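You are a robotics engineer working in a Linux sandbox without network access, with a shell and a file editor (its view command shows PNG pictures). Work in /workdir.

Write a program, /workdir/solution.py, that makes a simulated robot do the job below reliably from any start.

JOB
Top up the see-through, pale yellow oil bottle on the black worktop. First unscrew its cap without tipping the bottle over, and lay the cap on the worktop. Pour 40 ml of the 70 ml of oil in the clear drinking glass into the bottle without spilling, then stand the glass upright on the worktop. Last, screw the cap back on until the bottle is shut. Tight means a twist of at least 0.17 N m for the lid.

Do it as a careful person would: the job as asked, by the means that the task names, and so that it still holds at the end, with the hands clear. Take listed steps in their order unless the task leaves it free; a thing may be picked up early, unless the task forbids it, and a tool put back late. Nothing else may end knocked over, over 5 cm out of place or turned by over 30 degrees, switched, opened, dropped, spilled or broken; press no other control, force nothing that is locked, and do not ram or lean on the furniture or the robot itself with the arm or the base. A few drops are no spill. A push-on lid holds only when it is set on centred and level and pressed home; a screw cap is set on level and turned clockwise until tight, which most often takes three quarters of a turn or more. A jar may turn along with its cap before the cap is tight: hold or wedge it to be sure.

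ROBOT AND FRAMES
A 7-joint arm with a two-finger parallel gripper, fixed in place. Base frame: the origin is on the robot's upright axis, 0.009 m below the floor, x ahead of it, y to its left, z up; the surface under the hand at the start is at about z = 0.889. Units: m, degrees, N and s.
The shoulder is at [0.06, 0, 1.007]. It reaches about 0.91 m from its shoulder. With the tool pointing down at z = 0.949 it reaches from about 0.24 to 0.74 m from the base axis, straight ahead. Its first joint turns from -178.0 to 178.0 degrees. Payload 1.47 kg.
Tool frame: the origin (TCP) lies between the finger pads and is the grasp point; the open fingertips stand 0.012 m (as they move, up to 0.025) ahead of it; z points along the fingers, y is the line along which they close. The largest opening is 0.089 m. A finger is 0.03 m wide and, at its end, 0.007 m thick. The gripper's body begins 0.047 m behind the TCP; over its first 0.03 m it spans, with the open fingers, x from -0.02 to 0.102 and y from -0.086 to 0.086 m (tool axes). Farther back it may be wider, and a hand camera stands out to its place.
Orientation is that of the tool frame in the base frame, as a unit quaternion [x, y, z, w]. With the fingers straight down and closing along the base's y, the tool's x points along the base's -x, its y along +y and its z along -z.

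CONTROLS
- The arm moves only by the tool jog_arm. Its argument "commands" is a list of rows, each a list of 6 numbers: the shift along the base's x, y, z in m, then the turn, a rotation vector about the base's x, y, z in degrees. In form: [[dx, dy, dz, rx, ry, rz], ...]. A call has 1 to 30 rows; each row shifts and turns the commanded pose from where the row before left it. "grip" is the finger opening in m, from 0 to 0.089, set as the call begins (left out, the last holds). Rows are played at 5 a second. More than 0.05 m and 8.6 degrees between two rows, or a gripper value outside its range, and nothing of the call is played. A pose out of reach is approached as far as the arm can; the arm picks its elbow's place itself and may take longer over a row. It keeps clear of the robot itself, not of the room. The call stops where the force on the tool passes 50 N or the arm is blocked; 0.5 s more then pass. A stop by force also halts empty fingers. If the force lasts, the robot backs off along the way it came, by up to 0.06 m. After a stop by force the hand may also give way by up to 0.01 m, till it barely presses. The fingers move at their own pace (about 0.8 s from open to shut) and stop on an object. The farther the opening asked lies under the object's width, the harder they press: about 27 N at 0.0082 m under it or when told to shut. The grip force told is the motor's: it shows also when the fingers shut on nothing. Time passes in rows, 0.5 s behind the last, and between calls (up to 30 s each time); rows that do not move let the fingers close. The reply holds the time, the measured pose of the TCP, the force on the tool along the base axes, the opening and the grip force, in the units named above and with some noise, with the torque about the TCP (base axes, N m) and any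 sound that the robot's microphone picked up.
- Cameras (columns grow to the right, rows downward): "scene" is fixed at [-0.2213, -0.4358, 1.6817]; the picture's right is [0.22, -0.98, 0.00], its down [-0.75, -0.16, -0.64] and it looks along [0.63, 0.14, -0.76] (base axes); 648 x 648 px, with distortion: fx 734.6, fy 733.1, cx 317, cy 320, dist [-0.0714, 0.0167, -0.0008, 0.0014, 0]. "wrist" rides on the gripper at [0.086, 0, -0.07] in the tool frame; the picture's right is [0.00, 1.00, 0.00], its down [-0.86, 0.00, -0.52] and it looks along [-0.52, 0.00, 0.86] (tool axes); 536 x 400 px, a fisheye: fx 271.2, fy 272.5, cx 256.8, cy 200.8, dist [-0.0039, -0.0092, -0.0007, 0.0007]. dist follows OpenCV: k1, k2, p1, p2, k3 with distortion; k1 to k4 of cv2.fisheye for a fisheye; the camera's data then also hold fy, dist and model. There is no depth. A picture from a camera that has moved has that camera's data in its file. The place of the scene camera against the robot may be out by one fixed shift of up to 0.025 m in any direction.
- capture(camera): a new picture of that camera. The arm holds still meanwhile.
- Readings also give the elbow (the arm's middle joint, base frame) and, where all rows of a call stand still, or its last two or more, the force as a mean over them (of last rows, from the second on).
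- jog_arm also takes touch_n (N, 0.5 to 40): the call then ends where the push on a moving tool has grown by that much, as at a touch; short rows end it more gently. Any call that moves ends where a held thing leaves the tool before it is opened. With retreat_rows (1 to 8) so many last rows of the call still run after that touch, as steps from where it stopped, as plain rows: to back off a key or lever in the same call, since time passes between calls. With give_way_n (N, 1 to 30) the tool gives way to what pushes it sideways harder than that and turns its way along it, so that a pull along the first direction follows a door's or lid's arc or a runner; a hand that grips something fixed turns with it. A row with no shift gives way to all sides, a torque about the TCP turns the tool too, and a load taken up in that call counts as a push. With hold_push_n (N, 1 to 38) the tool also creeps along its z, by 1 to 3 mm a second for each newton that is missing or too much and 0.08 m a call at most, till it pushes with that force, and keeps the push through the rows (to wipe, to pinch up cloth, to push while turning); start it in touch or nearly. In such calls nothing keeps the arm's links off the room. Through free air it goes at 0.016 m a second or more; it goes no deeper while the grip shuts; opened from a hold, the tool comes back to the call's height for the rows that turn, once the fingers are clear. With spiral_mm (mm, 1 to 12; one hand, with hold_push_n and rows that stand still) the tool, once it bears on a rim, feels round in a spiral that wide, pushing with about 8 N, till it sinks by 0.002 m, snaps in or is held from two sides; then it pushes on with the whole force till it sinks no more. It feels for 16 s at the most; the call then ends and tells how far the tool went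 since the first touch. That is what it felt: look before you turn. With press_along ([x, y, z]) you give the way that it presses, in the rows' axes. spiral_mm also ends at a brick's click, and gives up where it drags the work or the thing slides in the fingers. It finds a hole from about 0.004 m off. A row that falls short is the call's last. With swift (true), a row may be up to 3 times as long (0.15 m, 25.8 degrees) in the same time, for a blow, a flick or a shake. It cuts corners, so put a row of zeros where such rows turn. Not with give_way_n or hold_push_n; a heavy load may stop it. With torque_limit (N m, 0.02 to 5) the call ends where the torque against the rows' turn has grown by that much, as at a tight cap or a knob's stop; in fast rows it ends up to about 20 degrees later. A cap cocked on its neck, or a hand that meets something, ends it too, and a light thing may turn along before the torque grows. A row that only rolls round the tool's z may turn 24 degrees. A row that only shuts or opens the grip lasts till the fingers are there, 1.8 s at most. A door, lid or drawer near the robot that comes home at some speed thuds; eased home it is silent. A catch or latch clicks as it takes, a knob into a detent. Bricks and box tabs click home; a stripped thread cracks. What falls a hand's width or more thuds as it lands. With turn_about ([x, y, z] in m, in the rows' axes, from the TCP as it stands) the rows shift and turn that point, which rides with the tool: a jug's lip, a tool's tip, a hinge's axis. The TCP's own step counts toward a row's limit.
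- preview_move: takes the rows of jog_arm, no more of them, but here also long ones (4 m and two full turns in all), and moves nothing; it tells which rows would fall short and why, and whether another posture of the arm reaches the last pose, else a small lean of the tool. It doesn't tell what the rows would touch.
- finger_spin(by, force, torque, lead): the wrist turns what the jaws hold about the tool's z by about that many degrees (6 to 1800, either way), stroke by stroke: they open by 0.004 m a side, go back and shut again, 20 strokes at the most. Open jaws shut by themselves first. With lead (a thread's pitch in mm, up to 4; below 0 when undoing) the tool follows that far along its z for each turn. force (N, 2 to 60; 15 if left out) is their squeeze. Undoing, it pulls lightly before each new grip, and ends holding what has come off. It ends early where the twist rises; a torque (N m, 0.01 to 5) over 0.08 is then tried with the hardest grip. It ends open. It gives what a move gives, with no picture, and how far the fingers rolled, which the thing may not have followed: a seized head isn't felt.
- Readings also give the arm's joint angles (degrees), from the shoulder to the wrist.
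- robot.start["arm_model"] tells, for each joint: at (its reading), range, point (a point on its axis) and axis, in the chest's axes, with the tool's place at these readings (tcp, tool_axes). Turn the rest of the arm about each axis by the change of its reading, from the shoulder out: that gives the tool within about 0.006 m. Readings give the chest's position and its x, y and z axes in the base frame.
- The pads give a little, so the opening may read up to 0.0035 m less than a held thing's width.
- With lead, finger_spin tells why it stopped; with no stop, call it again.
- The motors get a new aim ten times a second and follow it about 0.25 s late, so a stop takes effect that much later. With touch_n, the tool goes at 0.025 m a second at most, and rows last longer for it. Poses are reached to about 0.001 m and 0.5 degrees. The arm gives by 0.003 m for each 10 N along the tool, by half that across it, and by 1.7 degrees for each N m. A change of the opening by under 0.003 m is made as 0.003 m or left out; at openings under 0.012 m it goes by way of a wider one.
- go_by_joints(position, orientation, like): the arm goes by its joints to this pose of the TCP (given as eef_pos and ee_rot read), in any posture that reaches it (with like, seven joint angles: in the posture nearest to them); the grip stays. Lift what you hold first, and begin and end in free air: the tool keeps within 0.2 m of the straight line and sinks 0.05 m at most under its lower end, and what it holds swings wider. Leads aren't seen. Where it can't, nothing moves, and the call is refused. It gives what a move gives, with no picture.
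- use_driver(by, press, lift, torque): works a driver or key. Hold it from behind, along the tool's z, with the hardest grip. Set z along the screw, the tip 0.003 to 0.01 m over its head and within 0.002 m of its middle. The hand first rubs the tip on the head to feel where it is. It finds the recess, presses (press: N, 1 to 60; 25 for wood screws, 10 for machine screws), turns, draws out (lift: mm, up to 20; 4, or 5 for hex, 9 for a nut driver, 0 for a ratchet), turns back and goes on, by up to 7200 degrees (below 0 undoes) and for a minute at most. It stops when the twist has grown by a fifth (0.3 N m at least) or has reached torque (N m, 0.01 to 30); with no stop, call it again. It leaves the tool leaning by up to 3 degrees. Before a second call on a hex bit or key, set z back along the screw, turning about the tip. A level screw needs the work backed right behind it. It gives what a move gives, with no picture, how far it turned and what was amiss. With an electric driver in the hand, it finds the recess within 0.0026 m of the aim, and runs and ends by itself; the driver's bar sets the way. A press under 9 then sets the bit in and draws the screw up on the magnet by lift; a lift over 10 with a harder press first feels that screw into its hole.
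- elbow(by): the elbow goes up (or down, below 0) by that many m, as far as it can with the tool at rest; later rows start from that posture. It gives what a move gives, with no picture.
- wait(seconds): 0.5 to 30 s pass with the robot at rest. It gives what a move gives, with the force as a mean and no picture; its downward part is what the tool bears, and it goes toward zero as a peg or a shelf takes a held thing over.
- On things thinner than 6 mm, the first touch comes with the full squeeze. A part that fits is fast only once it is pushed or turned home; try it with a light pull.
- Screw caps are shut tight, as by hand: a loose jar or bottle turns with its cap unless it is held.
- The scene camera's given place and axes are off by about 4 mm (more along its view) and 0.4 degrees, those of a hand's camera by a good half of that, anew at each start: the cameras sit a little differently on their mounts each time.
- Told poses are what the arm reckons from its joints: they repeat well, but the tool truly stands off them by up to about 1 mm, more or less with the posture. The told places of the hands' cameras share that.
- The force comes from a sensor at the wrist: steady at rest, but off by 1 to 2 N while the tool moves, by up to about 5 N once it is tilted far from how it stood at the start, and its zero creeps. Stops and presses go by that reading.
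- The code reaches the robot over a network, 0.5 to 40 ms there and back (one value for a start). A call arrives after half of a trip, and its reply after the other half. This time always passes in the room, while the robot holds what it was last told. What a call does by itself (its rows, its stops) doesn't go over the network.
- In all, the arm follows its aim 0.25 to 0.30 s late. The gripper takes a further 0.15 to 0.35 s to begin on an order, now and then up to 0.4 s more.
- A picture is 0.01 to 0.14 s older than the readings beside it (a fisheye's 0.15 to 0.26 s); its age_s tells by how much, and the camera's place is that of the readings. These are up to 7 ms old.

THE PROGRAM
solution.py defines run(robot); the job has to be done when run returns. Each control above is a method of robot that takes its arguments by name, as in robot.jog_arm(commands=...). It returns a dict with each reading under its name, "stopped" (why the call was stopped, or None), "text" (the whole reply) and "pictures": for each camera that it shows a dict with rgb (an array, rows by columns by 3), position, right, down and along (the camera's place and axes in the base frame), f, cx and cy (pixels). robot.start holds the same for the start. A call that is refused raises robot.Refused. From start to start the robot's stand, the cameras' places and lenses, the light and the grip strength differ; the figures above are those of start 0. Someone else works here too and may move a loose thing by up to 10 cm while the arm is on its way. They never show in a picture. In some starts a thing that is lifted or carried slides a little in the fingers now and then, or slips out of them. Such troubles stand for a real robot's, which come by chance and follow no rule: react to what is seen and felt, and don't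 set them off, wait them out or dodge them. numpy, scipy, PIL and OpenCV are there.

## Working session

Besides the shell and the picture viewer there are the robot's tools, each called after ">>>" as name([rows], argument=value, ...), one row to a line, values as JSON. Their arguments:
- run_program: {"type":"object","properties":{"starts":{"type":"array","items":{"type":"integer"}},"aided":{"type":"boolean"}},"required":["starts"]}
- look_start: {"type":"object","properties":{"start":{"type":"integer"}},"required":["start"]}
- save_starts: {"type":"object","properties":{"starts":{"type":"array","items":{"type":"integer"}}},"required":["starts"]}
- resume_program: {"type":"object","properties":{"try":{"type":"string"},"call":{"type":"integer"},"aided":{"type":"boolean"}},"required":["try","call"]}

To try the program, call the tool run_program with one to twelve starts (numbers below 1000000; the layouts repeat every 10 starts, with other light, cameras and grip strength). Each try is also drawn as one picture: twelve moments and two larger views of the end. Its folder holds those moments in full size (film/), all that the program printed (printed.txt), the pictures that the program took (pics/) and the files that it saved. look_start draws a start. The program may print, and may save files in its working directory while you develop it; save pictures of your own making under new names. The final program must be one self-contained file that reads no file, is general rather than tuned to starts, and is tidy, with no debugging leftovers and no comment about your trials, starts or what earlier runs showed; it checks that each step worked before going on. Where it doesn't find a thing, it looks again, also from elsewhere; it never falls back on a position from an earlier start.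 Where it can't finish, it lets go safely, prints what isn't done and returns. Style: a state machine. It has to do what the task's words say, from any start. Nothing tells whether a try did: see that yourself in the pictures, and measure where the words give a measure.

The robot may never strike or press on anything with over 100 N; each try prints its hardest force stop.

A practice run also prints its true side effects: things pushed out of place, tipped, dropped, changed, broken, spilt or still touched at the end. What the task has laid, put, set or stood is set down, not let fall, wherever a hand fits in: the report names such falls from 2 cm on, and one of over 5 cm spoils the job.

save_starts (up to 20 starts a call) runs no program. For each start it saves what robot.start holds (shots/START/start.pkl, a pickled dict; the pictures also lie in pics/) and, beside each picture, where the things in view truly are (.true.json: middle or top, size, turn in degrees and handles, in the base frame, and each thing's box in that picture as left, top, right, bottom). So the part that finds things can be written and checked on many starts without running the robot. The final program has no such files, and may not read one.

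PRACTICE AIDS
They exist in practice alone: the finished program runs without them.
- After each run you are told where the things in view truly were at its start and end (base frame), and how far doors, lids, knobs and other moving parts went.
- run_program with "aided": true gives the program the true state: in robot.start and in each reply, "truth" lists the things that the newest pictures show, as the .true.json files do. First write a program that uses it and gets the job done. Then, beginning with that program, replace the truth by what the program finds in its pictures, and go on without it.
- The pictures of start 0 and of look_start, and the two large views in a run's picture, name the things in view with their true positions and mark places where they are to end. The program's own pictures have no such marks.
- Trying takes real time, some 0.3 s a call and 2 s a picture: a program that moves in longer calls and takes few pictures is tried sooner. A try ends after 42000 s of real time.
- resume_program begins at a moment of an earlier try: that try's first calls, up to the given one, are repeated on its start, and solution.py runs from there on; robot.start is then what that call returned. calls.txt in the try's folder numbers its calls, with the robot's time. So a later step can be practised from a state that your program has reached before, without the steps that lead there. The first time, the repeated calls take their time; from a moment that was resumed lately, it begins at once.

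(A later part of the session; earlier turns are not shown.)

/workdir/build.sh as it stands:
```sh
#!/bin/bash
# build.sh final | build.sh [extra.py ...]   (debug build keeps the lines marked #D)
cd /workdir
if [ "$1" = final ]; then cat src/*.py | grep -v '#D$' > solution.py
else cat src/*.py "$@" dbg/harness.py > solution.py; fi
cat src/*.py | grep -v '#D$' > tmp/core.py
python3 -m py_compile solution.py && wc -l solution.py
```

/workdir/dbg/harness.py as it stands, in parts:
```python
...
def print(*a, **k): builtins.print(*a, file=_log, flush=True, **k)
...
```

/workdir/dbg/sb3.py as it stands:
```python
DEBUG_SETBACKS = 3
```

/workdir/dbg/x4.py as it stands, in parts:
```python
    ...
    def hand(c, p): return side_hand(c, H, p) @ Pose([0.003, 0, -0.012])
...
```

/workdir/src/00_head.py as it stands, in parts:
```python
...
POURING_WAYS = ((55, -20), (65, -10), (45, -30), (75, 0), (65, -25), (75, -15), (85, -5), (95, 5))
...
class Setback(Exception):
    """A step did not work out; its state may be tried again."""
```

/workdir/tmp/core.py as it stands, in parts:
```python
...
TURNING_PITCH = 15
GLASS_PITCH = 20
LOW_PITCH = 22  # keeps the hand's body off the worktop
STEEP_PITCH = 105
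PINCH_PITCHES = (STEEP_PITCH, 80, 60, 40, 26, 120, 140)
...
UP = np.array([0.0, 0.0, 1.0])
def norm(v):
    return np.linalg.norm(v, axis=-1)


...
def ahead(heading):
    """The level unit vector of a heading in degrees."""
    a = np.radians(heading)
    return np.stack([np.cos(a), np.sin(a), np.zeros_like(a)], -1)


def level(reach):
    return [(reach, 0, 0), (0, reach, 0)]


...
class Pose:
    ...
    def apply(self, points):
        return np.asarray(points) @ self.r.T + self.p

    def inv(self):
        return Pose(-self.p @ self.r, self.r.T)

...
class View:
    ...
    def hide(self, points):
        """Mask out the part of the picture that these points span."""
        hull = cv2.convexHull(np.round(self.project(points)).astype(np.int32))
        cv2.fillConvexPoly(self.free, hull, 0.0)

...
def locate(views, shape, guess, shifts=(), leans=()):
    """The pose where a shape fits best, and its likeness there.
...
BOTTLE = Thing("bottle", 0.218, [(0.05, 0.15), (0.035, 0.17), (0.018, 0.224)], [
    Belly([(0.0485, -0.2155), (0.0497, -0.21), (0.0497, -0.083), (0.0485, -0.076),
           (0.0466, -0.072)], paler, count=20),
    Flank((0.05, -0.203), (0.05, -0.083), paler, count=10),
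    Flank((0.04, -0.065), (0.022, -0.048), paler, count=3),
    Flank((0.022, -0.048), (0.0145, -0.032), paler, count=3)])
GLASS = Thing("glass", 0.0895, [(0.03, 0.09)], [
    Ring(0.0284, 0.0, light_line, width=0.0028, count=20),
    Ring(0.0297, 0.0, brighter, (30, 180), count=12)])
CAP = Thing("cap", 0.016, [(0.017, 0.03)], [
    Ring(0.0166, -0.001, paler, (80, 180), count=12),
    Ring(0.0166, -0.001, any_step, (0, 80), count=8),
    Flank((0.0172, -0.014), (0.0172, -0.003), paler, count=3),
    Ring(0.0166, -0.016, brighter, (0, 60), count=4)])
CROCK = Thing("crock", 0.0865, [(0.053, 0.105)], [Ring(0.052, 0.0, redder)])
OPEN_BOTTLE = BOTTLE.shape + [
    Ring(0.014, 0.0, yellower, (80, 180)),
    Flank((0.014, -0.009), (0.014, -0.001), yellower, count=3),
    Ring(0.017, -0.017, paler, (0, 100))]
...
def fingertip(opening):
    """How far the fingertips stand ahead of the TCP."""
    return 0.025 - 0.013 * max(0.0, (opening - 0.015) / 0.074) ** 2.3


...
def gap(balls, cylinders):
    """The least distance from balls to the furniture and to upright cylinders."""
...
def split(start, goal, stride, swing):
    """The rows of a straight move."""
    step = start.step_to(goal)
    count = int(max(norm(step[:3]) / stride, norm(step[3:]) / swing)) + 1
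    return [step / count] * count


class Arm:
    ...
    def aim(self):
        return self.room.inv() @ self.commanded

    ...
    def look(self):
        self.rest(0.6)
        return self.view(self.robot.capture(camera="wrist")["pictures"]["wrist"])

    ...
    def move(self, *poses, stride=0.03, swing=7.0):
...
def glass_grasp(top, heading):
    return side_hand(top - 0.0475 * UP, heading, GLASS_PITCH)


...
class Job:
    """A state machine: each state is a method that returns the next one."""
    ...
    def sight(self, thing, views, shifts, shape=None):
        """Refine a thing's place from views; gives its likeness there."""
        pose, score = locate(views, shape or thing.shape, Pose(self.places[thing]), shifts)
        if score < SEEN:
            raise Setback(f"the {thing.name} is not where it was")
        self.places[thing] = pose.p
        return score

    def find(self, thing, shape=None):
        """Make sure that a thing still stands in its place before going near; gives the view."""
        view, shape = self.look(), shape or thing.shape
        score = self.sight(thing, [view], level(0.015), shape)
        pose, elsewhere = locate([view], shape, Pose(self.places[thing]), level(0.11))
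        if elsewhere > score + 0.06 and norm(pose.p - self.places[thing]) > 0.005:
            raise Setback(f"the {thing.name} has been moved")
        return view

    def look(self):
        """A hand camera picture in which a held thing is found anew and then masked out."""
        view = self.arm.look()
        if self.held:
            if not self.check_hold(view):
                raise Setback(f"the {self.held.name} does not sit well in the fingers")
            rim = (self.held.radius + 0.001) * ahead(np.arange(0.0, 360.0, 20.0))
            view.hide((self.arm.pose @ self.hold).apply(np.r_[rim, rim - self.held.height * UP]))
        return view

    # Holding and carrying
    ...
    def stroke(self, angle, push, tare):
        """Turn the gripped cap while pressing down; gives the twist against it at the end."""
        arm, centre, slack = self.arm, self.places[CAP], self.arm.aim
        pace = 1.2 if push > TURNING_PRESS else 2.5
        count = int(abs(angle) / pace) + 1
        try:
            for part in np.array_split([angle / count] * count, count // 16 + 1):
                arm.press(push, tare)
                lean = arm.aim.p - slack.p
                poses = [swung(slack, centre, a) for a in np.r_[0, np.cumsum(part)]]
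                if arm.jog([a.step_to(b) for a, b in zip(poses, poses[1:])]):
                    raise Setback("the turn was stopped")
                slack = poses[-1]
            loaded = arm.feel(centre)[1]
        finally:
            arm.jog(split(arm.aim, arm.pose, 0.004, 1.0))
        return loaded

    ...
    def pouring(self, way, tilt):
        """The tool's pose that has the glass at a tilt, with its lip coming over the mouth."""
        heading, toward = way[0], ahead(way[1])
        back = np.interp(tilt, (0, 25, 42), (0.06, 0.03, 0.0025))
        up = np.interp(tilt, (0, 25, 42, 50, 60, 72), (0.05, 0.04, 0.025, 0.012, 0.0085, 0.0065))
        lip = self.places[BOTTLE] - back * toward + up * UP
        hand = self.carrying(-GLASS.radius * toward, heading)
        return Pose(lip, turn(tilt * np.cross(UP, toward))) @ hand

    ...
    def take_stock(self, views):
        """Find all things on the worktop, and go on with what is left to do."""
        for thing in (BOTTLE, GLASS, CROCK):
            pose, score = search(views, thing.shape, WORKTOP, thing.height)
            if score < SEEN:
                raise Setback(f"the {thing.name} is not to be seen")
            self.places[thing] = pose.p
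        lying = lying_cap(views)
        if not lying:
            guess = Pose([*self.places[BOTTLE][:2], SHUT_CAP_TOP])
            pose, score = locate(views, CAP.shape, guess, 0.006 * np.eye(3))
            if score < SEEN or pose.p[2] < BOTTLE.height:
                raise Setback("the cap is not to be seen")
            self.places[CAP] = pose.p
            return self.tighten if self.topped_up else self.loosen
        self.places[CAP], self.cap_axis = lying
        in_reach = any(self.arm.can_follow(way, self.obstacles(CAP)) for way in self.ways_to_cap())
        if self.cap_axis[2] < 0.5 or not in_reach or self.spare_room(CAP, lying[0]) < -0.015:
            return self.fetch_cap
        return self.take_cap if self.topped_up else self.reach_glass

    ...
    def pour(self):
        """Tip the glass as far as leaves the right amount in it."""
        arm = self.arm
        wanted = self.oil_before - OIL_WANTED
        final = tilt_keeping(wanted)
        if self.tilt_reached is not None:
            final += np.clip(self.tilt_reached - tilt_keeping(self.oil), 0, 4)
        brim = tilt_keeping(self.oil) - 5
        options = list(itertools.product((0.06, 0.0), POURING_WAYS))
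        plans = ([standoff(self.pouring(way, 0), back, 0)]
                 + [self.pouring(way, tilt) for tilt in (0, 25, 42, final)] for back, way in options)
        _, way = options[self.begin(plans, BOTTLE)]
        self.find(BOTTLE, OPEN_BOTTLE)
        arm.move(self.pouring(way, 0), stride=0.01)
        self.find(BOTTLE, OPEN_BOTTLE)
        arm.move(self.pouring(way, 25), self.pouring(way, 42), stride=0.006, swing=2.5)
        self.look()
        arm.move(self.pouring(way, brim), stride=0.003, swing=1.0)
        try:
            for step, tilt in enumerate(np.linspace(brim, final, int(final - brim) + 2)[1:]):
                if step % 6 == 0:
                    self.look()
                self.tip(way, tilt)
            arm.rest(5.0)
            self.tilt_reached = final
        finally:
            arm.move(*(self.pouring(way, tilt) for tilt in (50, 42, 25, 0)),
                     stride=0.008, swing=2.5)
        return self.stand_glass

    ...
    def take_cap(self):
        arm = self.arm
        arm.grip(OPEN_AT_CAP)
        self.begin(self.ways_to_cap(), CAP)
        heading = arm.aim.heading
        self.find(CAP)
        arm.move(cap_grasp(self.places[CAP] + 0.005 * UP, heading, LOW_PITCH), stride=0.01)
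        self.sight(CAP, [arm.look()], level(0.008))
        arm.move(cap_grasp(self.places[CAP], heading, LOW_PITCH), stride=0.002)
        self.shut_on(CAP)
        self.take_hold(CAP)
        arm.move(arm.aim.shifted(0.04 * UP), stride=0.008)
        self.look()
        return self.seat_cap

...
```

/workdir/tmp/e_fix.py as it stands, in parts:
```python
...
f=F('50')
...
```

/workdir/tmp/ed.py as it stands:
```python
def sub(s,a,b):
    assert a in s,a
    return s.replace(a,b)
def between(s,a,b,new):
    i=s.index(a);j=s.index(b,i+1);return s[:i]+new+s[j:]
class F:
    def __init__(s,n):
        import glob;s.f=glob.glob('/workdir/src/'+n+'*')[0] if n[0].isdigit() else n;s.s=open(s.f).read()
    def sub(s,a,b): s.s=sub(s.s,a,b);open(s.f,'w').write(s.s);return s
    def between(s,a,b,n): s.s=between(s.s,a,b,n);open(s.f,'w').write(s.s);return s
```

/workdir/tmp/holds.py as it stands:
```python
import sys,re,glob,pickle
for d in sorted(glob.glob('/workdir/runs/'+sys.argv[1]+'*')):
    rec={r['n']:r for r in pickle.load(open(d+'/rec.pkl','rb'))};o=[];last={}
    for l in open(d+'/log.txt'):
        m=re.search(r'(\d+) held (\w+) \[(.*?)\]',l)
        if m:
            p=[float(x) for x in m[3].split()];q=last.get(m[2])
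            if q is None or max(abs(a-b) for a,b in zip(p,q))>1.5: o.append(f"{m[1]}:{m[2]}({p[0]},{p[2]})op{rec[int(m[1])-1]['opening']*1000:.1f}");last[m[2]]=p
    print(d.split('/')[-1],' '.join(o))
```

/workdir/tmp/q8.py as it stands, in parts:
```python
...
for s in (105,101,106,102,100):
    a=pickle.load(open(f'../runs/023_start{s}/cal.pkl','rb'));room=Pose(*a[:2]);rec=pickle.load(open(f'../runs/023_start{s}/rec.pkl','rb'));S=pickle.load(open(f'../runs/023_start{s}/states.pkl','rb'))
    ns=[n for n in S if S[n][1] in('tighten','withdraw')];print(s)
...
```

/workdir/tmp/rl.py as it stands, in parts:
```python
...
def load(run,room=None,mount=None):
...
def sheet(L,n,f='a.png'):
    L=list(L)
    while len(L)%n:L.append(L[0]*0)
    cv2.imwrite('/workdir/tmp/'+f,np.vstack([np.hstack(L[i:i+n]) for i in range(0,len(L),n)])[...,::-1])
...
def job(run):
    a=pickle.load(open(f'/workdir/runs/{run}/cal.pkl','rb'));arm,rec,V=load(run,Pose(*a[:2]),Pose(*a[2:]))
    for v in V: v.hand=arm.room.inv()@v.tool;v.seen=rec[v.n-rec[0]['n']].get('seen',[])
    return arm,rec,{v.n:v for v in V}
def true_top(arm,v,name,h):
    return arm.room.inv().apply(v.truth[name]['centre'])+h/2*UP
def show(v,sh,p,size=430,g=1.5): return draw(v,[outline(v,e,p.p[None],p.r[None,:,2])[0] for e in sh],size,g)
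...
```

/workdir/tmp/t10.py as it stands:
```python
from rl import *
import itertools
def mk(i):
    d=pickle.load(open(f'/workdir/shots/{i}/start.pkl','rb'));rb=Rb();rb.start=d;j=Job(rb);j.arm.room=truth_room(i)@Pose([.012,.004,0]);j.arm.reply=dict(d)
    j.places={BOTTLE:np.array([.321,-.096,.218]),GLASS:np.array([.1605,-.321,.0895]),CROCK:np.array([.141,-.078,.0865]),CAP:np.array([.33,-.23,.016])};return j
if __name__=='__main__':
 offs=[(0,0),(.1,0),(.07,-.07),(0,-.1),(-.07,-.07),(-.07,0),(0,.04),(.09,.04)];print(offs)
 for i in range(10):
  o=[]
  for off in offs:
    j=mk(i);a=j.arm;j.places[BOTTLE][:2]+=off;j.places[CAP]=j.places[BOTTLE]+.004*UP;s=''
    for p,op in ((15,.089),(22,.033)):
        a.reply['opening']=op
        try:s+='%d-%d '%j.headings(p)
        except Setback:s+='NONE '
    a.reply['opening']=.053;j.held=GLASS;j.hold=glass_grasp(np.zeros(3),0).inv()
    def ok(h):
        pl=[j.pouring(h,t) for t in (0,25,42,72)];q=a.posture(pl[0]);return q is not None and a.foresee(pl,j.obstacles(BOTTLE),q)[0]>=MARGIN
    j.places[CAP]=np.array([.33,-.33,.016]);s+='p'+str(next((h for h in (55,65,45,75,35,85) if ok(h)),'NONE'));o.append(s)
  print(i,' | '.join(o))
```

```bash
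cd /workdir && grep -v "seen \|held cap\|^\[recover\|  lying\|elbow" runs/025_start102/log.txt | sed 's/array//g; s/ wall.*//' | cut -c1-170
```

```text
   mount [-0.1  0.3 -0.5] room [-0.0039  0.4243  0.876 ] 46.0 err None
[drop] call 208 t 281.8
drop: dropped
   LYING (([ 0.5484, -0.2615,  0.034 ]), ([0.9927, 0.1206, 0.    ])) TRUE []
[fetch_cap] call 233 t 314.7
   LYING (([ 0.328, -0.345,  0.016]), ([-0., -0., -1.])) TRUE (([ 0.3261, -0.3438,  0.008 ]), 180, 122.0)
[fetch_cap] call 267 t 398.7
   LYING (([ 0.3266, -0.3356,  0.034 ]), ([0.2525, 0.9676, 0.    ])) TRUE (([ 0.3256, -0.3346,  0.017 ]), 90, -149.0)
[fetch_cap] call 295 t 466.7
   LYING (([ 0.3252, -0.3418,  0.016 ]), ([0., 0., 1.])) TRUE (([ 0.324 , -0.3417,  0.008 ]), 0, -58.0)
[<lambda>] call 323 t 537.1
[take_cap] call 323 t 537.1
[drop] call 338 t 568.0
drop: dropped
   LYING (([ 0.3669, -0.2317,  0.016 ]), ([-0., -0., -1.])) TRUE (([ 0.3649, -0.2314,  0.008 ]), 180, 83.0)
[fetch_cap] call 361 t 605.9
   LYING (([ 0.3279, -0.3381,  0.034 ]), ([0.2489, 0.9685, 0.    ])) TRUE (([ 0.3269, -0.3375,  0.017 ]), 90, 31.0)
[fetch_cap] call 395 t 684.2
   LYING (([ 0.3269, -0.3416,  0.016 ]), ([0., 0., 1.])) TRUE (([ 0.3255, -0.3403,  0.008 ]), 0, -15.0)
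[<lambda>] call 423 t 755.0
[take_cap] call 423 t 755.0
[drop] call 438 t 786.6
drop: dropped
   LYING (([ 0.2781, -0.3285,  0.016 ]), ([-0., -0., -1.])) TRUE (([ 0.2769, -0.3274,  0.008 ]), 180, 27.0)
[fetch_cap] call 459 t 815.5
   LYING (([ 0.3282, -0.3349,  0.034 ]), ([0.2543, 0.9671, 0.    ])) TRUE (([ 0.327 , -0.3332,  0.017 ]), 90, 32.0)
[fetch_cap] call 488 t 884.7
   LYING (([ 0.3276, -0.3417,  0.016 ]), ([0., 0., 1.])) TRUE (([ 0.3262, -0.341 ,  0.008 ]), 0, 38.0)
[<lambda>] call 516 t 954.4
[take_cap] call 516 t 954.4
[drop] call 531 t 984.8
drop: dropped
   LYING (([ 0.301 , -0.2072,  0.016 ]), ([0., 0., 1.])) TRUE (([ 0.2995, -0.2069,  0.008 ]), 0, 40.0)
[<lambda>] call 552 t 1015.0
[take_cap] call 552 t 1015.0
[drop] call 567 t 1045.5
drop: there is no clear way for the arm
   landed [ 0.3295 -0.2306  0.0163] [-0.4986 -0.2035  2.    ]
   LYING (([ 0.3299, -0.231 ,  0.016 ]), ([0., 0., 1.])) TRUE (([ 0.3281, -0.2307,  0.008 ]), 0, 40.0)
[<lambda>] call 591 t 1077.9
[take_cap] call 591 t 1077.9
[drop] call 606 t 1108.4
drop: dropped
   LYING (([ 0.2121, -0.3656,  0.016 ]), ([-0., -0., -1.])) TRUE []
[fetch_cap] call 627 t 1137.2
   LYING (([ 0.3279, -0.3405,  0.034 ]), ([0.2232, 0.9748, 0.    ])) TRUE (([ 0.3262, -0.3396,  0.017 ]), 90, 31.0)
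[fetch_cap] call 658 t 1209.3
   LYING (([ 0.3289, -0.3412,  0.016 ]), ([0., 0., 1.])) TRUE (([ 0.3269, -0.3403,  0.008 ]), 0, -20.0)
[<lambda>] call 686 t 1278.8
[take_cap] call 686 t 1278.8
[drop] call 701 t 1308.8
[withdraw] call 701 t 1308.8
   landed [ 0.3293 -0.2295  0.0158] [-0.4415 -0.9824  1.7   ]
Not done: 0 ml are poured instead of 40 ml.
Not done: the cap is not screwed back on tight.
calls 712 clock None cpu 219
```

```bash
cd /workdir/tmp; cat > q9.py <<'E'
from rl import *
import collections
rng=np.random.default_rng(0);C=collections.Counter()
for s in range(100,110):
    arm,rec,V=job(f'023_start{s}');first={}
    for n,v in V.items():
        for name,p,r,sc in v.seen[-1:]:
            T={t.name:t for t in (BOTTLE,GLASS,CAP,CROCK)}[name]
            k=(v.tag,name);first[k]=first.get(k,0)+1
            if not(name=='bottle' and v.tag in('loosen','pour','seat_cap') or k in(('reach_glass','glass'),('take_cap','cap'),('loosen','cap')) and first[k]==1):continue
            if len(v.seen)>1:
                H={t.name:t for t in (GLASS,CAP)}[v.seen[0][0]];rim=(H.radius+.001)*ahead(np.arange(0.,360,20));v.hide(Pose(*v.seen[0][1:3]).apply(np.r_[rim,rim-H.height*UP]))
            for d in (.01,.02,.025,.03,.04,.06,.08,.1):
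                j=Job.__new__(Job);j.look=lambda:v;j.places={T:p+d*ahead(rng.uniform(0,360))}
                try:
                    j.find(T,OPEN_BOTTLE if v.tag in('pour','seat_cap') else None);e=norm(j.places[T]-p);res='ok' if e<.0015 else 'WRONG'
                    if res!='ok':print(s,n,k,d,round(e,4))
                except Setback: res='setback'
                C[k+(res,)]+=1
for k in sorted(C):print(k,C[k])
E
time python3 q9.py
```

```text
100 24 ('loosen', 'bottle') 0.025 0.0036
101 21 ('loosen', 'bottle') 0.025 0.0033
101 242 ('pour', 'bottle') 0.025 0.0024
102 318 ('seat_cap', 'bottle') 0.025 0.0039
103 24 ('loosen', 'bottle') 0.01 0.0028
104 24 ('loosen', 'bottle') 0.025 0.0027
104 328 ('seat_cap', 'bottle') 0.025 0.0019
105 24 ('loosen', 'bottle') 0.025 0.0032
105 319 ('seat_cap', 'bottle') 0.025 0.0045
106 315 ('seat_cap', 'bottle') 0.025 0.0041
107 24 ('loosen', 'bottle') 0.025 0.0021
107 316 ('pour', 'bottle') 0.03 0.0021
108 24 ('loosen', 'bottle') 0.025 0.0029
108 259 ('pour', 'bottle') 0.025 0.0051
109 24 ('loosen', 'bottle') 0.02 0.002
('loosen', 'bottle', 'WRONG') 8
('loosen', 'bottle', 'ok') 20
('loosen', 'bottle', 'setback') 52
('loosen', 'cap', 'ok') 20
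('loosen', 'cap', 'setback') 60
('pour', 'bottle', 'WRONG') 3
('pour', 'bottle', 'ok') 46
('pour', 'bottle', 'setback') 127
('reach_glass', 'glass', 'ok') 13
('reach_glass', 'glass', 'setback') 67
('seat_cap', 'bottle', 'WRONG') 4
('seat_cap', 'bottle', 'ok') 43
('seat_cap', 'bottle', 'setback') 97
('take_cap', 'cap', 'ok') 21
('take_cap', 'cap', 'setback') 51
real	1m21.528s
user	1m22.029s
sys	0m1.747s
```

```bash
cd /workdir/tmp && cat > q10.py <<'E'
from rl import *
L=[]
for s in range(100,110):
    arm,rec,V=job(f'023_start{s}');o=[];B=None
    for n,v in V.items():
        if v.tag!='pour':continue
        H=GLASS;rim=(H.radius+.001)*ahead(np.arange(0.,360,20));v.hide(Pose(*v.seen[0][1:3]).apply(np.r_[rim,rim-H.height*UP]))
        if len(v.seen)>1:B=v.seen[1][1];k=0;continue
        p,sc=locate([v],OPEN_BOTTLE,Pose(B),level(.015));o.append(f"{np.round(1000*(p.p-B)[:2],1)}s{sc:.2f}");k+=1
        if s in(100,101,103) and k in(1,4):L.append(np.clip(v.rgb*1.3,0,255).astype('u1'))
    print(s,*o)
sheet(L[::2]+L[1::2],3)
E
python3 q10.py
```

```text
100 [ 1.6 -0.2]s0.41 [-1.6 -0.3]s0.47 [-2.4  0. ]s0.49 [-2.1 -0.3]s0.47 [-2.7  0.4]s0.45 [-2.8  0.9]s0.45
101 [-2.5  2.5]s0.45 [-1.5 -0. ]s0.43 [-0.8 -1.2]s0.32 [-2.2 -0.5]s0.37 [-1.2 -0.4]s0.42 [-2.4 -0.8]s0.44
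102 [-3.1  0.4]s0.47 [-5.5  3.2]s0.40 [-3.4  0.5]s0.36 [-3.7  0.8]s0.41 [-3.6  0.6]s0.46 [-3.7  0.6]s0.46
103 [-0.8  0.3]s0.52 [-0.4  0.1]s0.40 [-0.1  0.1]s0.35 [-1.   0.3]s0.42 [-0.5 -0. ]s0.44 [-0.4  0.2]s0.47
104 [-2.9  0.3]s0.50 [-3.   0.6]s0.44 [-2.8  0.4]s0.43 [-2.7  0. ]s0.43 [-3.1  0.5]s0.43 [-3.   0.1]s0.45
105 [-2.2  0.6]s0.48 [-1.8  0.6]s0.41 [-2.1  0.3]s0.40 [-2.   0.6]s0.43 [-2.2  0.7]s0.46 [-2.3  0.8]s0.48
106 [-1.7  0.3]s0.46 [-1.8  0.5]s0.41 [-2.6  0.5]s0.42 [-2.4  0.5]s0.40 [-2.6  0.5]s0.46 [-2.6  0.3]s0.47
107 [-3.6  0.6]s0.48 [-3.6  0.5]s0.40 [-3.9  0. ]s0.40 [-3.7  0.5]s0.39 [-4.1  1.2]s0.41 [-4.3  0.7]s0.41 [-4.3  0.8]s0.45 [-4.1  0.2]s0.45 [-2.3  0.6]s0.46 [-2.7  1.2]s0.39 [-2.9  1.3]s0.42 [-2.5  0.6]s0.43
108 [-4.   0.5]s0.50 [-6.   3.3]s0.42 [-4.2  0.8]s0.37 [-4.6  0.8]s0.40 [-4.5  0.9]s0.43 [-4.2  0.1]s0.45
109 [-0.5 -0.2]s0.46 [-0.5 -0.4]s0.39 [-0.9  0. ]s0.39 [-0.8  0.1]s0.39 [-0.9 -0.4]s0.42 [-0.8 -0.1]s0.43
```

View /workdir/tmp/a.png

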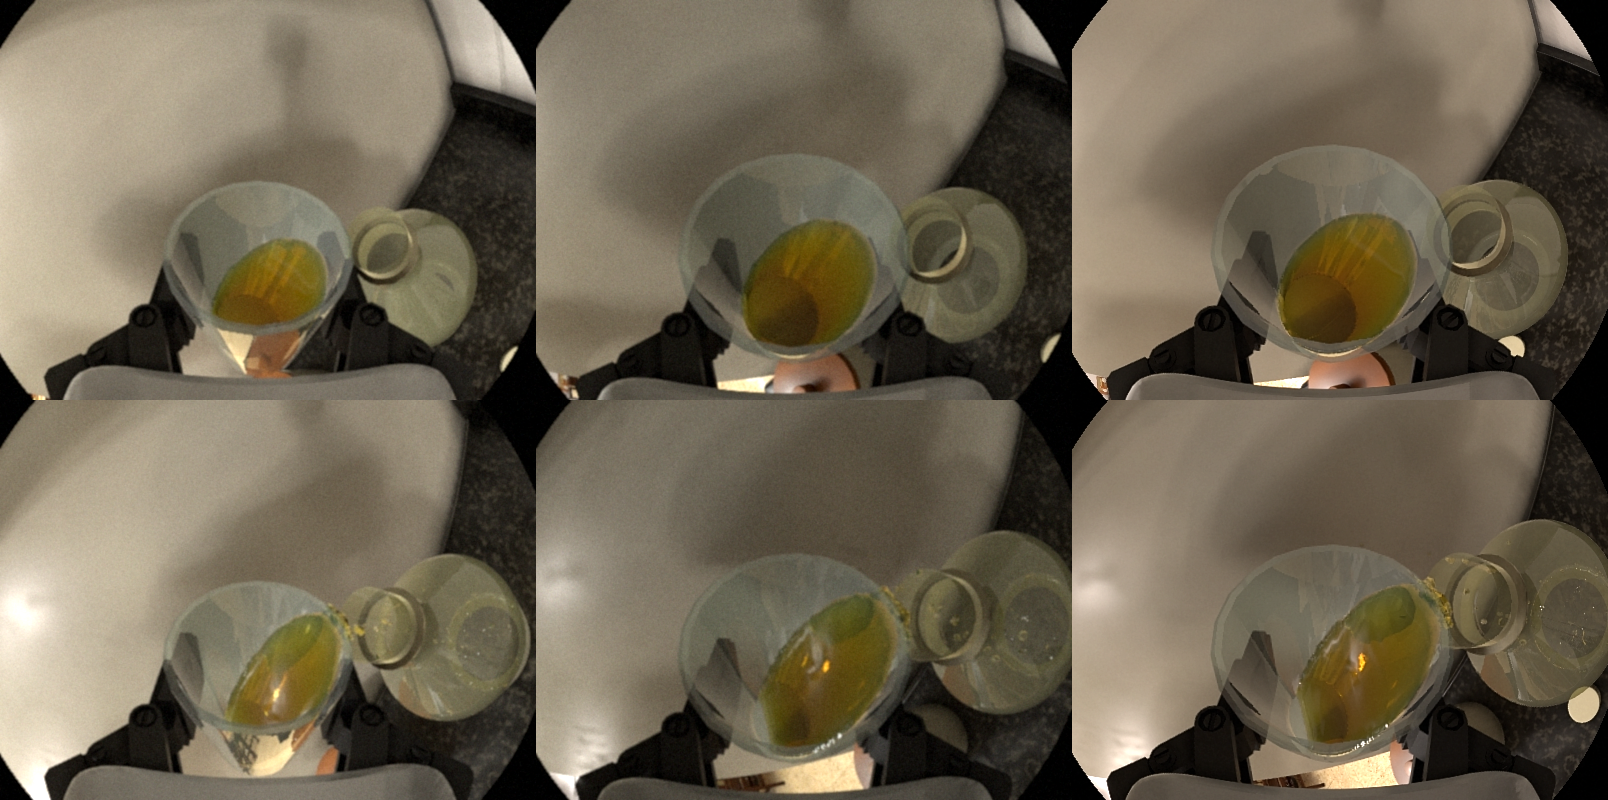

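```bash
cd /workdir/tmp && cat > q11.py <<'E'
from rl import *
L=[]
for run in sorted(glob.glob('../runs/021*'))+sorted(glob.glob('../runs/023*')):
    run=run.split('/')[-1];arm,rec,V=job(run);o=[];C=[v.seen[0][1] for v in V.values() if v.tag=='lift_cap'][-1];B=np.r_[C[:2],.218];k=0
    for n,v in V.items():
        if v.tag not in('pour','seat_cap'):continue
        H=GLASS if v.tag=='pour' else CAP;rim=(H.radius+.001)*ahead(np.arange(0.,360,20));v.hide(Pose(*v.seen[0][1:3]).apply(np.r_[rim,rim-H.height*UP]));k+=1
        if k==1 and v.truth:o.append('TRUE%+.1f,%+.1f'%tuple(1000*(true_top(arm,v,'olive oil bottle',0)-B)[:2]))
        if v.tag=='pour' and k not in(1,2,3,4,6):continue
        p,sc=locate([v],OPEN_BOTTLE,Pose(B),level(.015));o.append(v.tag[0]+"%+.1f,%+.1f"%tuple(1000*(p.p-B)[:2]))
        if run[-3:] in('108','107','102') and k in(2,3):L.append(show(v,OPEN_BOTTLE,p,500))
    print(run[:3],run[9:],*o)
sheet(L[::2]+L[1::2],3)
E
python3 q11.py
```

```text
021 0 TRUE-2.1,+1.9 p-1.2,-1.2 p-0.4,-0.6 p-1.2,-0.0 p-1.4,-0.2 p-3.2,+3.1 s-1.7,-1.1 s-1.3,-0.2 s+1.9,+1.2 s-1.5,-0.3 s+1.3,+1.1
021 3 TRUE-1.4,+1.7 p-1.1,+0.8 p+0.3,+0.8 p-1.3,+0.6 p-1.3,+0.7 p-1.3,+0.8 s-1.4,+1.6 s-1.3,+1.1 s-0.4,+5.0
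021 4 TRUE-3.0,+1.1 p-3.4,-0.4 p-2.9,-0.1 p-2.6,-0.1 p-2.4,-0.3 p-2.6,-0.2 s-3.4,+0.4 s-3.1,+0.4 s-1.0,+3.6 s-3.4,+0.5 s-1.1,+5.7
021 5 TRUE+0.0,+1.5 p-0.1,+0.2 p+0.4,+0.7 p-0.8,+0.6 p-0.6,+1.0 p-1.1,+0.5 s-0.7,+1.0 s-0.3,+0.8 s+2.1,+3.0
021 6 TRUE+1.0,+0.2 p-0.9,-1.4 p+0.8,-1.1 p-0.5,-0.3 p-0.1,-0.7 p-0.3,-0.5 s-0.3,+0.4 s-0.3,-0.6 s+2.6,+4.0
021 7 TRUE-0.4,-1.0 p-0.2,-1.1 p+0.9,-0.8 p-0.2,-0.2 p-0.6,-0.1 p-1.0,-0.5 s-1.1,-0.5 s-0.1,-0.4 s+2.2,+3.5
023 100 p-2.0,-2.0 p+0.9,+0.0 p+2.7,-1.6 p-0.5,-1.8 p-1.7,-0.6 s-2.1,-1.1 s-1.7,-0.7 s+1.9,+4.5
023 101 p-0.8,-2.0 p+1.0,-0.6 p-0.2,-0.9 p-0.3,-0.6 p-0.9,-1.0 s-0.9,-1.1 s-0.6,-1.4 s-0.2,+2.5
023 102 p+1.2,-1.1 p+3.2,-1.1 p+0.1,-0.7 p-2.4,+2.1 p-0.6,-0.3 s-0.2,-0.4 s-0.1,-0.5 s+0.1,-0.1
023 103 p-1.5,-0.4 p-0.3,-0.4 p-1.2,-0.2 p-0.6,-0.5 p-1.3,-0.1
023 104 p-2.0,+0.0 p+0.2,-0.5 p-2.7,-0.2 p-2.9,+0.1 p-2.3,-0.4 s-3.1,+0.8 s-2.3,+0.6 s-0.4,+2.7
023 105 p-1.7,-0.8 p+0.2,-0.4 p-2.0,+0.1 p-1.7,+0.1 p-1.8,+0.1 s-1.9,+0.5 s-1.6,+0.2 s+0.4,+3.8
023 106 p-0.5,-0.4 p+0.2,+0.1 p-1.5,+0.4 p-1.5,+0.6 p-2.1,+0.6 s-2.2,+0.3 s-1.6,+0.2 s-1.6,+1.1
023 107 p+0.7,-1.0 p+3.7,-0.7 p-0.0,-0.0 p+0.0,-0.2 p-0.1,-0.2 s-0.1,+0.1 s-0.2,-0.2 s-0.2,+1.0
023 108 p+0.5,-0.7 p+3.4,-0.7 p-0.6,-0.2 p-2.6,+2.8 p-1.2,+0.1 s-0.6,+0.8 s-0.7,+0.0 s-0.5,+0.0
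023 109 p-1.4,-0.2 p-0.5,-0.0 p-1.1,-0.2 p-1.2,-0.3 p-1.3,+0.1 s-1.3,-0.7 s-1.1,-0.6 s-1.0,+1.1
```

View /workdir/tmp/a.png

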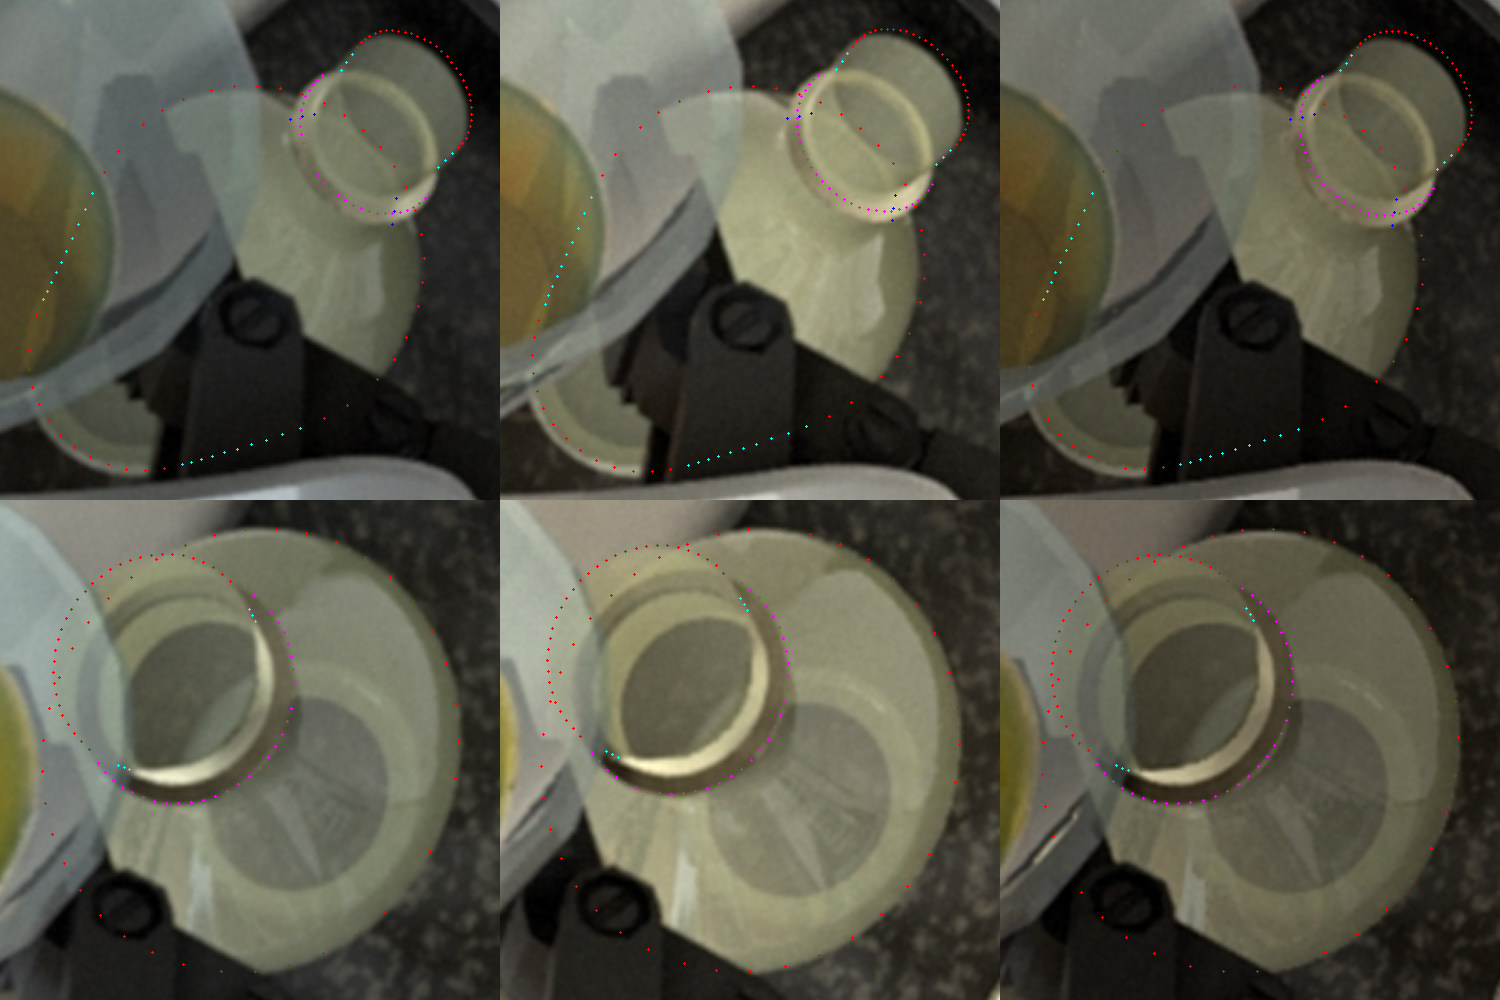

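```bash
cd /workdir/tmp && cat > q11.py <<'E'
from rl import *
for run in sorted(glob.glob('../runs/021*'))+sorted(glob.glob('../runs/023*')):
    run=run.split('/')[-1];arm,rec,V=job(run);o=[];C=[v.seen[0][1] for v in V.values() if v.tag=='lift_cap'][-1];B=np.r_[C[:2],.218];P=[];S=[]
    for n,v in V.items():
        if v.tag not in('pour','seat_cap'):continue
        H=GLASS if v.tag=='pour' else CAP;rim=(H.radius+.001)*ahead(np.arange(0.,360,20));v.hide(Pose(*v.seen[0][1:3]).apply(np.r_[rim,rim-H.height*UP]));(P if H is GLASS else S).append(v)
    B=locate(P[:1]+P[2:]+S[:2],OPEN_BOTTLE,Pose(B),level(.006))[0].p
    for vs in ([P[0]],[P[1]],[P[2]],[P[0],P[2]],P[:3],S[:1],S[1:2],S[:2]):
        if vs:p,sc=locate(vs,OPEN_BOTTLE,Pose(B+(.003,0,0)),level(.006));o.append("%+.1f,%+.1f(%.2f)"%(*1000*(p.p-B)[:2],sc))
    print(run[9:].ljust(3),*o)
E
python3 q11.py
```

```text
0   +0.3,-1.0(0.61) +1.1,-0.4(0.52) +0.3,+0.2(0.49) +0.3,-0.1(0.55) +0.4,-0.1(0.54) -0.2,-0.8(0.57) +0.3,+0.1(0.57) +0.2,-0.2(0.57)
3   +0.4,+0.1(0.61) +1.9,-0.1(0.50) +0.1,-0.1(0.49) +0.2,-0.1(0.56) +0.4,+0.0(0.51) +0.1,+0.9(0.57) +0.1,+0.3(0.54) +0.2,+0.6(0.55)
4   -0.8,-0.3(0.60) -0.2,+0.1(0.43) +0.1,+0.0(0.49) -0.2,+0.1(0.55) -0.3,+0.0(0.51) -0.8,+0.5(0.57) -0.4,+0.5(0.52) -0.5,+0.6(0.54)
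5   +0.6,-0.4(0.59) +1.2,+0.1(0.52) +0.0,-0.0(0.48) +0.2,-0.3(0.54) +0.7,-0.2(0.52) +0.1,+0.4(0.55) +0.5,+0.2(0.55) +0.4,+0.3(0.55)
6   -0.5,-0.9(0.56) +1.3,-0.5(0.45) -0.1,+0.2(0.47) +0.1,-0.4(0.51) +0.6,-0.5(0.48) +0.1,+0.8(0.51) +0.1,-0.0(0.50) +0.2,+0.2(0.50)
7   +0.6,-0.7(0.57) +1.6,-0.4(0.50) +0.6,+0.1(0.48) +0.6,-0.2(0.53) +0.9,-0.3(0.51) -0.3,-0.1(0.54) +0.6,+0.0(0.55) +0.4,+0.2(0.54)
100 -0.4,-1.1(0.55) +2.6,+0.9(0.45) +4.3,-0.7(0.41) +2.0,-0.2(0.44) +2.5,-0.3(0.44) -0.5,-0.1(0.52) +0.0,+0.2(0.50) -0.3,+0.1(0.50)
101 -0.1,-0.8(0.57) +1.8,+0.5(0.46) +0.5,+0.2(0.45) +0.4,-0.1(0.51) +0.5,+0.0(0.49) -0.3,+0.0(0.55) +0.2,-0.2(0.56) +0.0,-0.0(0.55)
102 +1.5,-0.6(0.57) +3.6,-0.7(0.43) +0.5,-0.1(0.47) +0.8,-0.6(0.52) +1.0,-0.5(0.47) +0.1,+0.2(0.54) +0.4,+0.1(0.53) +0.2,+0.1(0.54)
103 -0.4,-0.2(0.61) +1.1,+0.0(0.51) -0.1,+0.1(0.52) -0.1,+0.0(0.57) +0.2,+0.0(0.54)
104 +0.7,+0.1(0.57) +3.0,-0.4(0.45) +0.0,-0.1(0.50) +0.2,-0.2(0.54) +0.7,-0.4(0.49) -0.4,+0.9(0.53) +0.4,+0.7(0.55) +0.3,+0.6(0.53)
105 +0.1,-0.8(0.59) +2.1,-0.5(0.43) -0.1,+0.0(0.48) +0.3,-0.5(0.54) +0.4,-0.5(0.48) -0.0,+0.3(0.53) +0.3,+0.1(0.53) +0.3,+0.3(0.53)
106 +1.8,-0.9(0.59) +2.4,-0.4(0.49) +0.6,-0.2(0.46) +1.0,-0.4(0.52) +1.7,-0.7(0.49) -0.1,-0.1(0.56) +0.5,-0.3(0.55) +0.4,-0.3(0.55)
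107 +1.0,-0.8(0.55) +3.9,-0.4(0.46) +0.3,+0.2(0.48) +0.7,-0.3(0.51) +0.7,-0.2(0.45) +0.2,+0.3(0.55) +0.1,+0.1(0.52) +0.0,+0.1(0.53)
108 +1.4,-0.6(0.60) +4.4,-0.6(0.44) +0.3,-0.1(0.50) +0.9,-0.7(0.55) +1.1,-0.6(0.48) +0.3,+0.7(0.54) +0.3,+0.0(0.54) +0.3,+0.2(0.54)
109 -0.2,-0.1(0.61) +0.9,+0.1(0.42) +0.2,+0.1(0.46) +0.0,+0.0(0.55) +0.0,+0.0(0.49) +0.0,-0.4(0.55) +0.1,-0.3(0.55) +0.0,-0.4(0.55)
```

```bash
cd /workdir/tmp && python3 - <<'E'
from ed import *
j=F('50')
j.sub('''        self.find(BOTTLE, OPEN_BOTTLE)
        arm.move(self.pouring(way, 0), stride=0.01)
        self.find(BOTTLE, OPEN_BOTTLE)
        arm.move(self.pouring(way, 25), self.pouring(way, 42), stride=0.006, swing=2.5)
        self.look()
''','''        views = [self.find(BOTTLE, OPEN_BOTTLE)]
        arm.move(*(self.pouring(way, tilt) for tilt in (0, 25, 42)), stride=0.006, swing=2.5)
        views.append(self.find(BOTTLE, OPEN_BOTTLE))
        self.sight(BOTTLE, views, level(0.005), OPEN_BOTTLE)
''')
j.sub('''            raise Setback(f"the {thing.name} has been moved")
''','''            raise Setback(f"the {thing.name} has been moved")
        self.sight(thing, [view], level(0.005), shape)
''')
E
cd ..; ./build.sh >/dev/null; cd tmp; cat > q12.py <<'E'
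from rl import *
import collections
rng=np.random.default_rng(0)
for run in sorted(glob.glob('../runs/021*'))+sorted(glob.glob('../runs/023*')):
    run=run.split('/')[-1];arm,rec,V=job(run);P=[v for v in V.values() if v.tag=='pour'];v=P[2];B=P[0].seen[1][1];o=[]
    H=GLASS;rim=(H.radius+.001)*ahead(np.arange(0.,360,20));v.hide(Pose(*v.seen[0][1:3]).apply(np.r_[rim,rim-H.height*UP]))
    p,s=locate([v],OPEN_BOTTLE,Pose(B),level(.015));q,t=locate([v],OPEN_BOTTLE,Pose(B),level(.11));o.append(f'{s:.2f} {t:.2f}@{1000*norm(q.p-p.p):.0f}')
    for d in (0,.01,.02,.03,.05,.1):
        j=Job.__new__(Job);j.look=lambda:v;j.places={BOTTLE:B+d*ahead(rng.uniform(0,360))}
        try:j.find(BOTTLE,OPEN_BOTTLE);o.append('%.1f'%(1000*norm(j.places[BOTTLE]-p.p)))
        except Setback:o.append('S')
    print(run[9:],*o)
E
python3 q12.py; python3 holds.py 023
```

```text
0 0.49 0.49@0 0.0 0.1 S S S S
3 0.49 0.49@0 0.0 0.0 0.0 S S S
4 0.49 0.49@0 0.0 0.1 S S S S
5 0.48 0.48@0 0.0 0.1 S S S S
6 0.47 0.47@0 0.0 0.0 S S S S
7 0.48 0.48@0 0.0 0.0 0.1 S S S
100 0.41 0.41@0 0.0 0.0 0.1 S S S
101 0.45 0.45@3 0.0 0.0 0.0 S S S
102 0.47 0.47@0 0.1 0.0 S S S S
103 0.52 0.52@0 0.0 0.0 0.0 S S S
104 0.50 0.50@0 0.0 0.0 0.0 S S S
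105 0.48 0.48@0 0.0 0.0 0.0 S S S
106 0.46 0.46@0 0.1 0.0 0.2 S S S
107 0.48 0.48@0 0.0 0.1 S S S S
108 0.50 0.50@0 0.0 0.0 S S S S
109 0.46 0.46@0 0.0 0.0 S S S S
023_start100 213:cap(-2.2,9.5)op33.3 247:glass(31.4,-9.3)op54.7 251:glass(33.1,-7.1)op54.1 292:glass(46.0,-8.6)op52.5 319:cap(-6.3,9.3)op33.3 322:cap(-8.1,8.3)op32.8
023_start101 208:cap(0.5,10.5)op33.2 239:glass(44.4,-15.2)op53.7 311:cap(-5.9,9.8)op33.2
023_start102 210:cap(-1.6,9.4)op33.3 243:glass(44.5,-16.8)op53.1 315:cap(-5.9,10.9)op33.3
023_start103 209:cap(-1.8,11.6)op33.2 249:glass(44.7,-16.0)op53.2
023_start104 217:cap(-1.1,11.6)op33.1 253:glass(46.3,-14.3)op52.4 263:glass(49.4,-13.6)op52.1 298:glass(53.8,-12.3)op51.7 325:cap(-5.4,10.4)op33.1
023_start105 208:cap(-2.2,11.7)op33.1 245:glass(45.1,-15.4)op53.3 316:cap(-5.9,10.1)op33.1
023_start106 205:cap(-1.8,11.2)op33.1 239:glass(44.2,-15.2)op53.3 311:cap(-5.3,10.8)op33.1
023_start107 205:cap(-1.8,12.0)op33.2 239:glass(45.3,-14.9)op53.6 274:glass(47.3,-13.8)op52.4 295:glass(52.6,-12.5)op51.6 312:glass(45.4,-15.4)op52.4 325:glass(49.7,-15.4)op52.0 345:glass(56.3,-14.0)op51.2 372:cap(-5.0,10.2)op33.2
023_start108 218:cap(-1.3,9.6)op33.1 255:glass(45.6,-15.9)op53.1 327:cap(-5.0,10.0)op33.1
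023_start109 211:cap(-1.4,9.8)op33.3 248:glass(44.3,-16.5)op53.0 254:glass(46.9,-14.1)op52.4 319:cap(-4.9,10.7)op33.3
```

```bash
cd /workdir/tmp && cat > q13.py <<'E'
from t10 import *
j=mk(1);j.held=GLASS
def pts(op):
    tip=fingertip(op);P=[]
    for z in np.arange(0,.05,.002):
        for x in np.linspace(-.015,.015,16):
            for s in(-1,1):P.append((x,s*(op/2+.007+.14*z),tip-z))
    return np.array(P)
B=j.places[BOTTLE];cyl=[(*B[:2],.014,.218),(*B[:2],.017,.204),(*B[:2],.022,.17),(*B[:2],.04,.153)]
def row(hold):
    j.hold=hold;o=[]
    G=np.array([r*ahead(float(a))-d*UP for d in np.arange(0,.09,.002) for r in [.0298-.068*d] for a in range(0,360,5)])
    for t in (0,12,25,33,38,42,46,50,55,60,66,72,76):
        h=j.pouring(POURING_WAYS[0],t);f=lambda P:1000*gap(np.c_[P,np.zeros(len(P))],cyl);o.append('%d:%.0f/%.0f'%(t,f(h.apply(pts(.053))),f((h@hold).apply(G))))
    print('%.1f'%(-1000*hold.inv().p[2]),*o)
for d in (.0,.005,.01,.015):row(glass_grasp(d*UP,0).inv())
arm,rec,V=job('023_start100');v=[v for v in V.values() if v.tag=='pour'][2];row(v.hand.inv()@Pose(*v.seen[0][1:3]))
print([(r['n'],r['ft_force']) for r in rec[254:266] if 'ft_force' in r])
E
python3 q13.py
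```

```text
47.5 0:25/35 12:27/39 25:25/34 33:16/22 38:11/16 42:6/10 46:6/7 50:7/3 55:9/3 60:11/3 66:14/3 72:16/4 76:17/5
42.5 0:25/35 12:27/39 25:24/34 33:14/22 38:8/16 42:3/10 46:5/7 50:4/3 55:6/3 60:8/3 66:10/3 72:12/4 76:14/5
37.5 0:25/35 12:28/39 25:24/34 33:13/22 38:6/16 42:1/10 46:1/7 50:3/3 55:4/3 60:5/3 66:7/3 72:9/4 76:10/5
32.5 0:25/35 12:28/39 25:24/34 33:13/22 38:6/16 42:1/10 46:-1/7 50:-1/3 55:0/3 60:2/3 66:3/3 72:4/4 76:5/5
34.3 0:25/35 12:28/39 25:26/34 33:15/22 38:8/16 42:3/10 46:-0/7 50:1/3 55:2/3 60:3/3 66:5/3 72:6/4 76:7/5
[(255, [-0.1, -0.7, -2.8]), (256, [0.0, -0.7, -2.7]), (258, [-1.3, -0.7, 3.4]), (259, [-1.2, -0.7, 3.6]), (261, [0.1, -0.3, -2.7]), (262, [0.1, -0.2, -2.5]), (263, [0.0, -0.3, -2.7]), (264, [-0.1, -0.4, -2.8]), (265, [0.1, -0.3, -2.9])]
```

```bash
cd /workdir/tmp && cat > touch.py <<'E'
# force jumps in states that should be free of contact
from rl import *
for run in sorted(sum([glob.glob(f'/workdir/runs/{p}*') for p in sys.argv[1:]],[])):
    rec=pickle.load(open(run+'/rec.pkl','rb'));R=[r for r in rec if 'ft_force' in r];o=[]
    for a,b in zip(R,R[1:]):
        if b['tag'] in('loosen','tighten','survey','recover','withdraw'):continue
        d=norm(np.array(b['ft_force'])-a['ft_force'])
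        if d>1.6 and norm(np.array(b['ft_force']))>norm(np.array(a['ft_force'])) or b['tag']=='pour' and d>1.2:o.append(f"{b['tag']}@{b['n']}{'T' if 'touch_n' in b['args'] else 'G' if 'grip' in b['args'] else ''}:{d:.0f}")
    print(run.split('/')[-1][9:],*o)
E
python3 touch.py 021 023
```

```text
0 lift_glass@241:2 seat_cap@309:5
3
4 lift_glass@234:2 seat_cap@300T:2
5 lift_glass@241:2
6 lift_glass@229:2
7 lay_cap@217T:2 lift_glass@234:3
100 lift_glass@245:3 pour@258:6 pour@261:6 pour@289:2 seat_cap@330T:3
101 lift_glass@237:2 seat_cap@322T:3
102 lift_glass@241:2 seat_cap@326T:2
103 lift_glass@247:2
104 lift_glass@251:2
105 pour@246:2 pour@252:2 pour@286:1 stand_glass@291T:2
106 lift_glass@237:3
107 lift_glass@237:3 pour@291:2 lift_glass@310:2 pour@341:1 seat_cap@383T:3
108 lift_glass@253:2
109 lift_glass@246:2
```

```bash
cd /workdir/tmp && python3 - <<'E'
from ed import *
j=F('50')
j.sub('''        up = np.interp(tilt, (0, 25, 42, 50, 60, 72), (0.05, 0.04, 0.025, 0.012, 0.0085, 0.0065))''','''        up = np.interp(tilt, (0, 25, 42, 52, 60, 72), (0.05, 0.04, 0.03, 0.013, 0.0085, 0.0065))''')
j.sub("top - 0.0475 * UP, heading, GLASS_PITCH","top - GLASS_GRIP_DEPTH * UP, heading, GLASS_PITCH")
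F('00').sub("GLASS_PITCH = 20\n","GLASS_PITCH = 20\nGLASS_GRIP_DEPTH = 0.0475\n")
j.sub('''does not sit well in the fingers")
''','''does not sit well in the fingers")
            risen = -self.hold.inv().p[2] - GLASS_GRIP_DEPTH
            if self.held is GLASS and not -0.0055 < risen < 0.015:
                raise Setback("the glass has slid too far in the fingers to pour from")
''')
j.sub("                lean = arm.aim.p - slack.p\n","                lean = arm.aim.p - slack.p  #D\n")
E
cd ..; ./build.sh dbg/sb3.py; sed -i 's/= 3/= 8/' dbg/sb3.py; ./build.sh dbg/sb3.py; cd tmp; python3 dry.py 7 30; awk 'length>100' core.py; python3 -m pyflakes core.py 2>&1 | head
```

```text
1555 solution.py
1555 solution.py
        return np.array(list(itertools.product(*(range(-n, n + 1) for n in sizes)))) / counts @ spans
        """How far the arm is from the room, with a slack for the pads and half of it for the hand."""
        """Find the held thing anew, as it may have slid in the fingers; gives whether it is seen."""
            clear = joints is not None and self.arm.clearance(joints, self.obstacles(BOTTLE)) > 0.015
                 + [self.pouring(way, tilt) for tilt in (0, 25, 42, final)] for back, way in options)
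        """One clockwise stroke; the last ones are pressed hard, and the bottle's slip limits them."""
python3.13: No module named pyflakes
```

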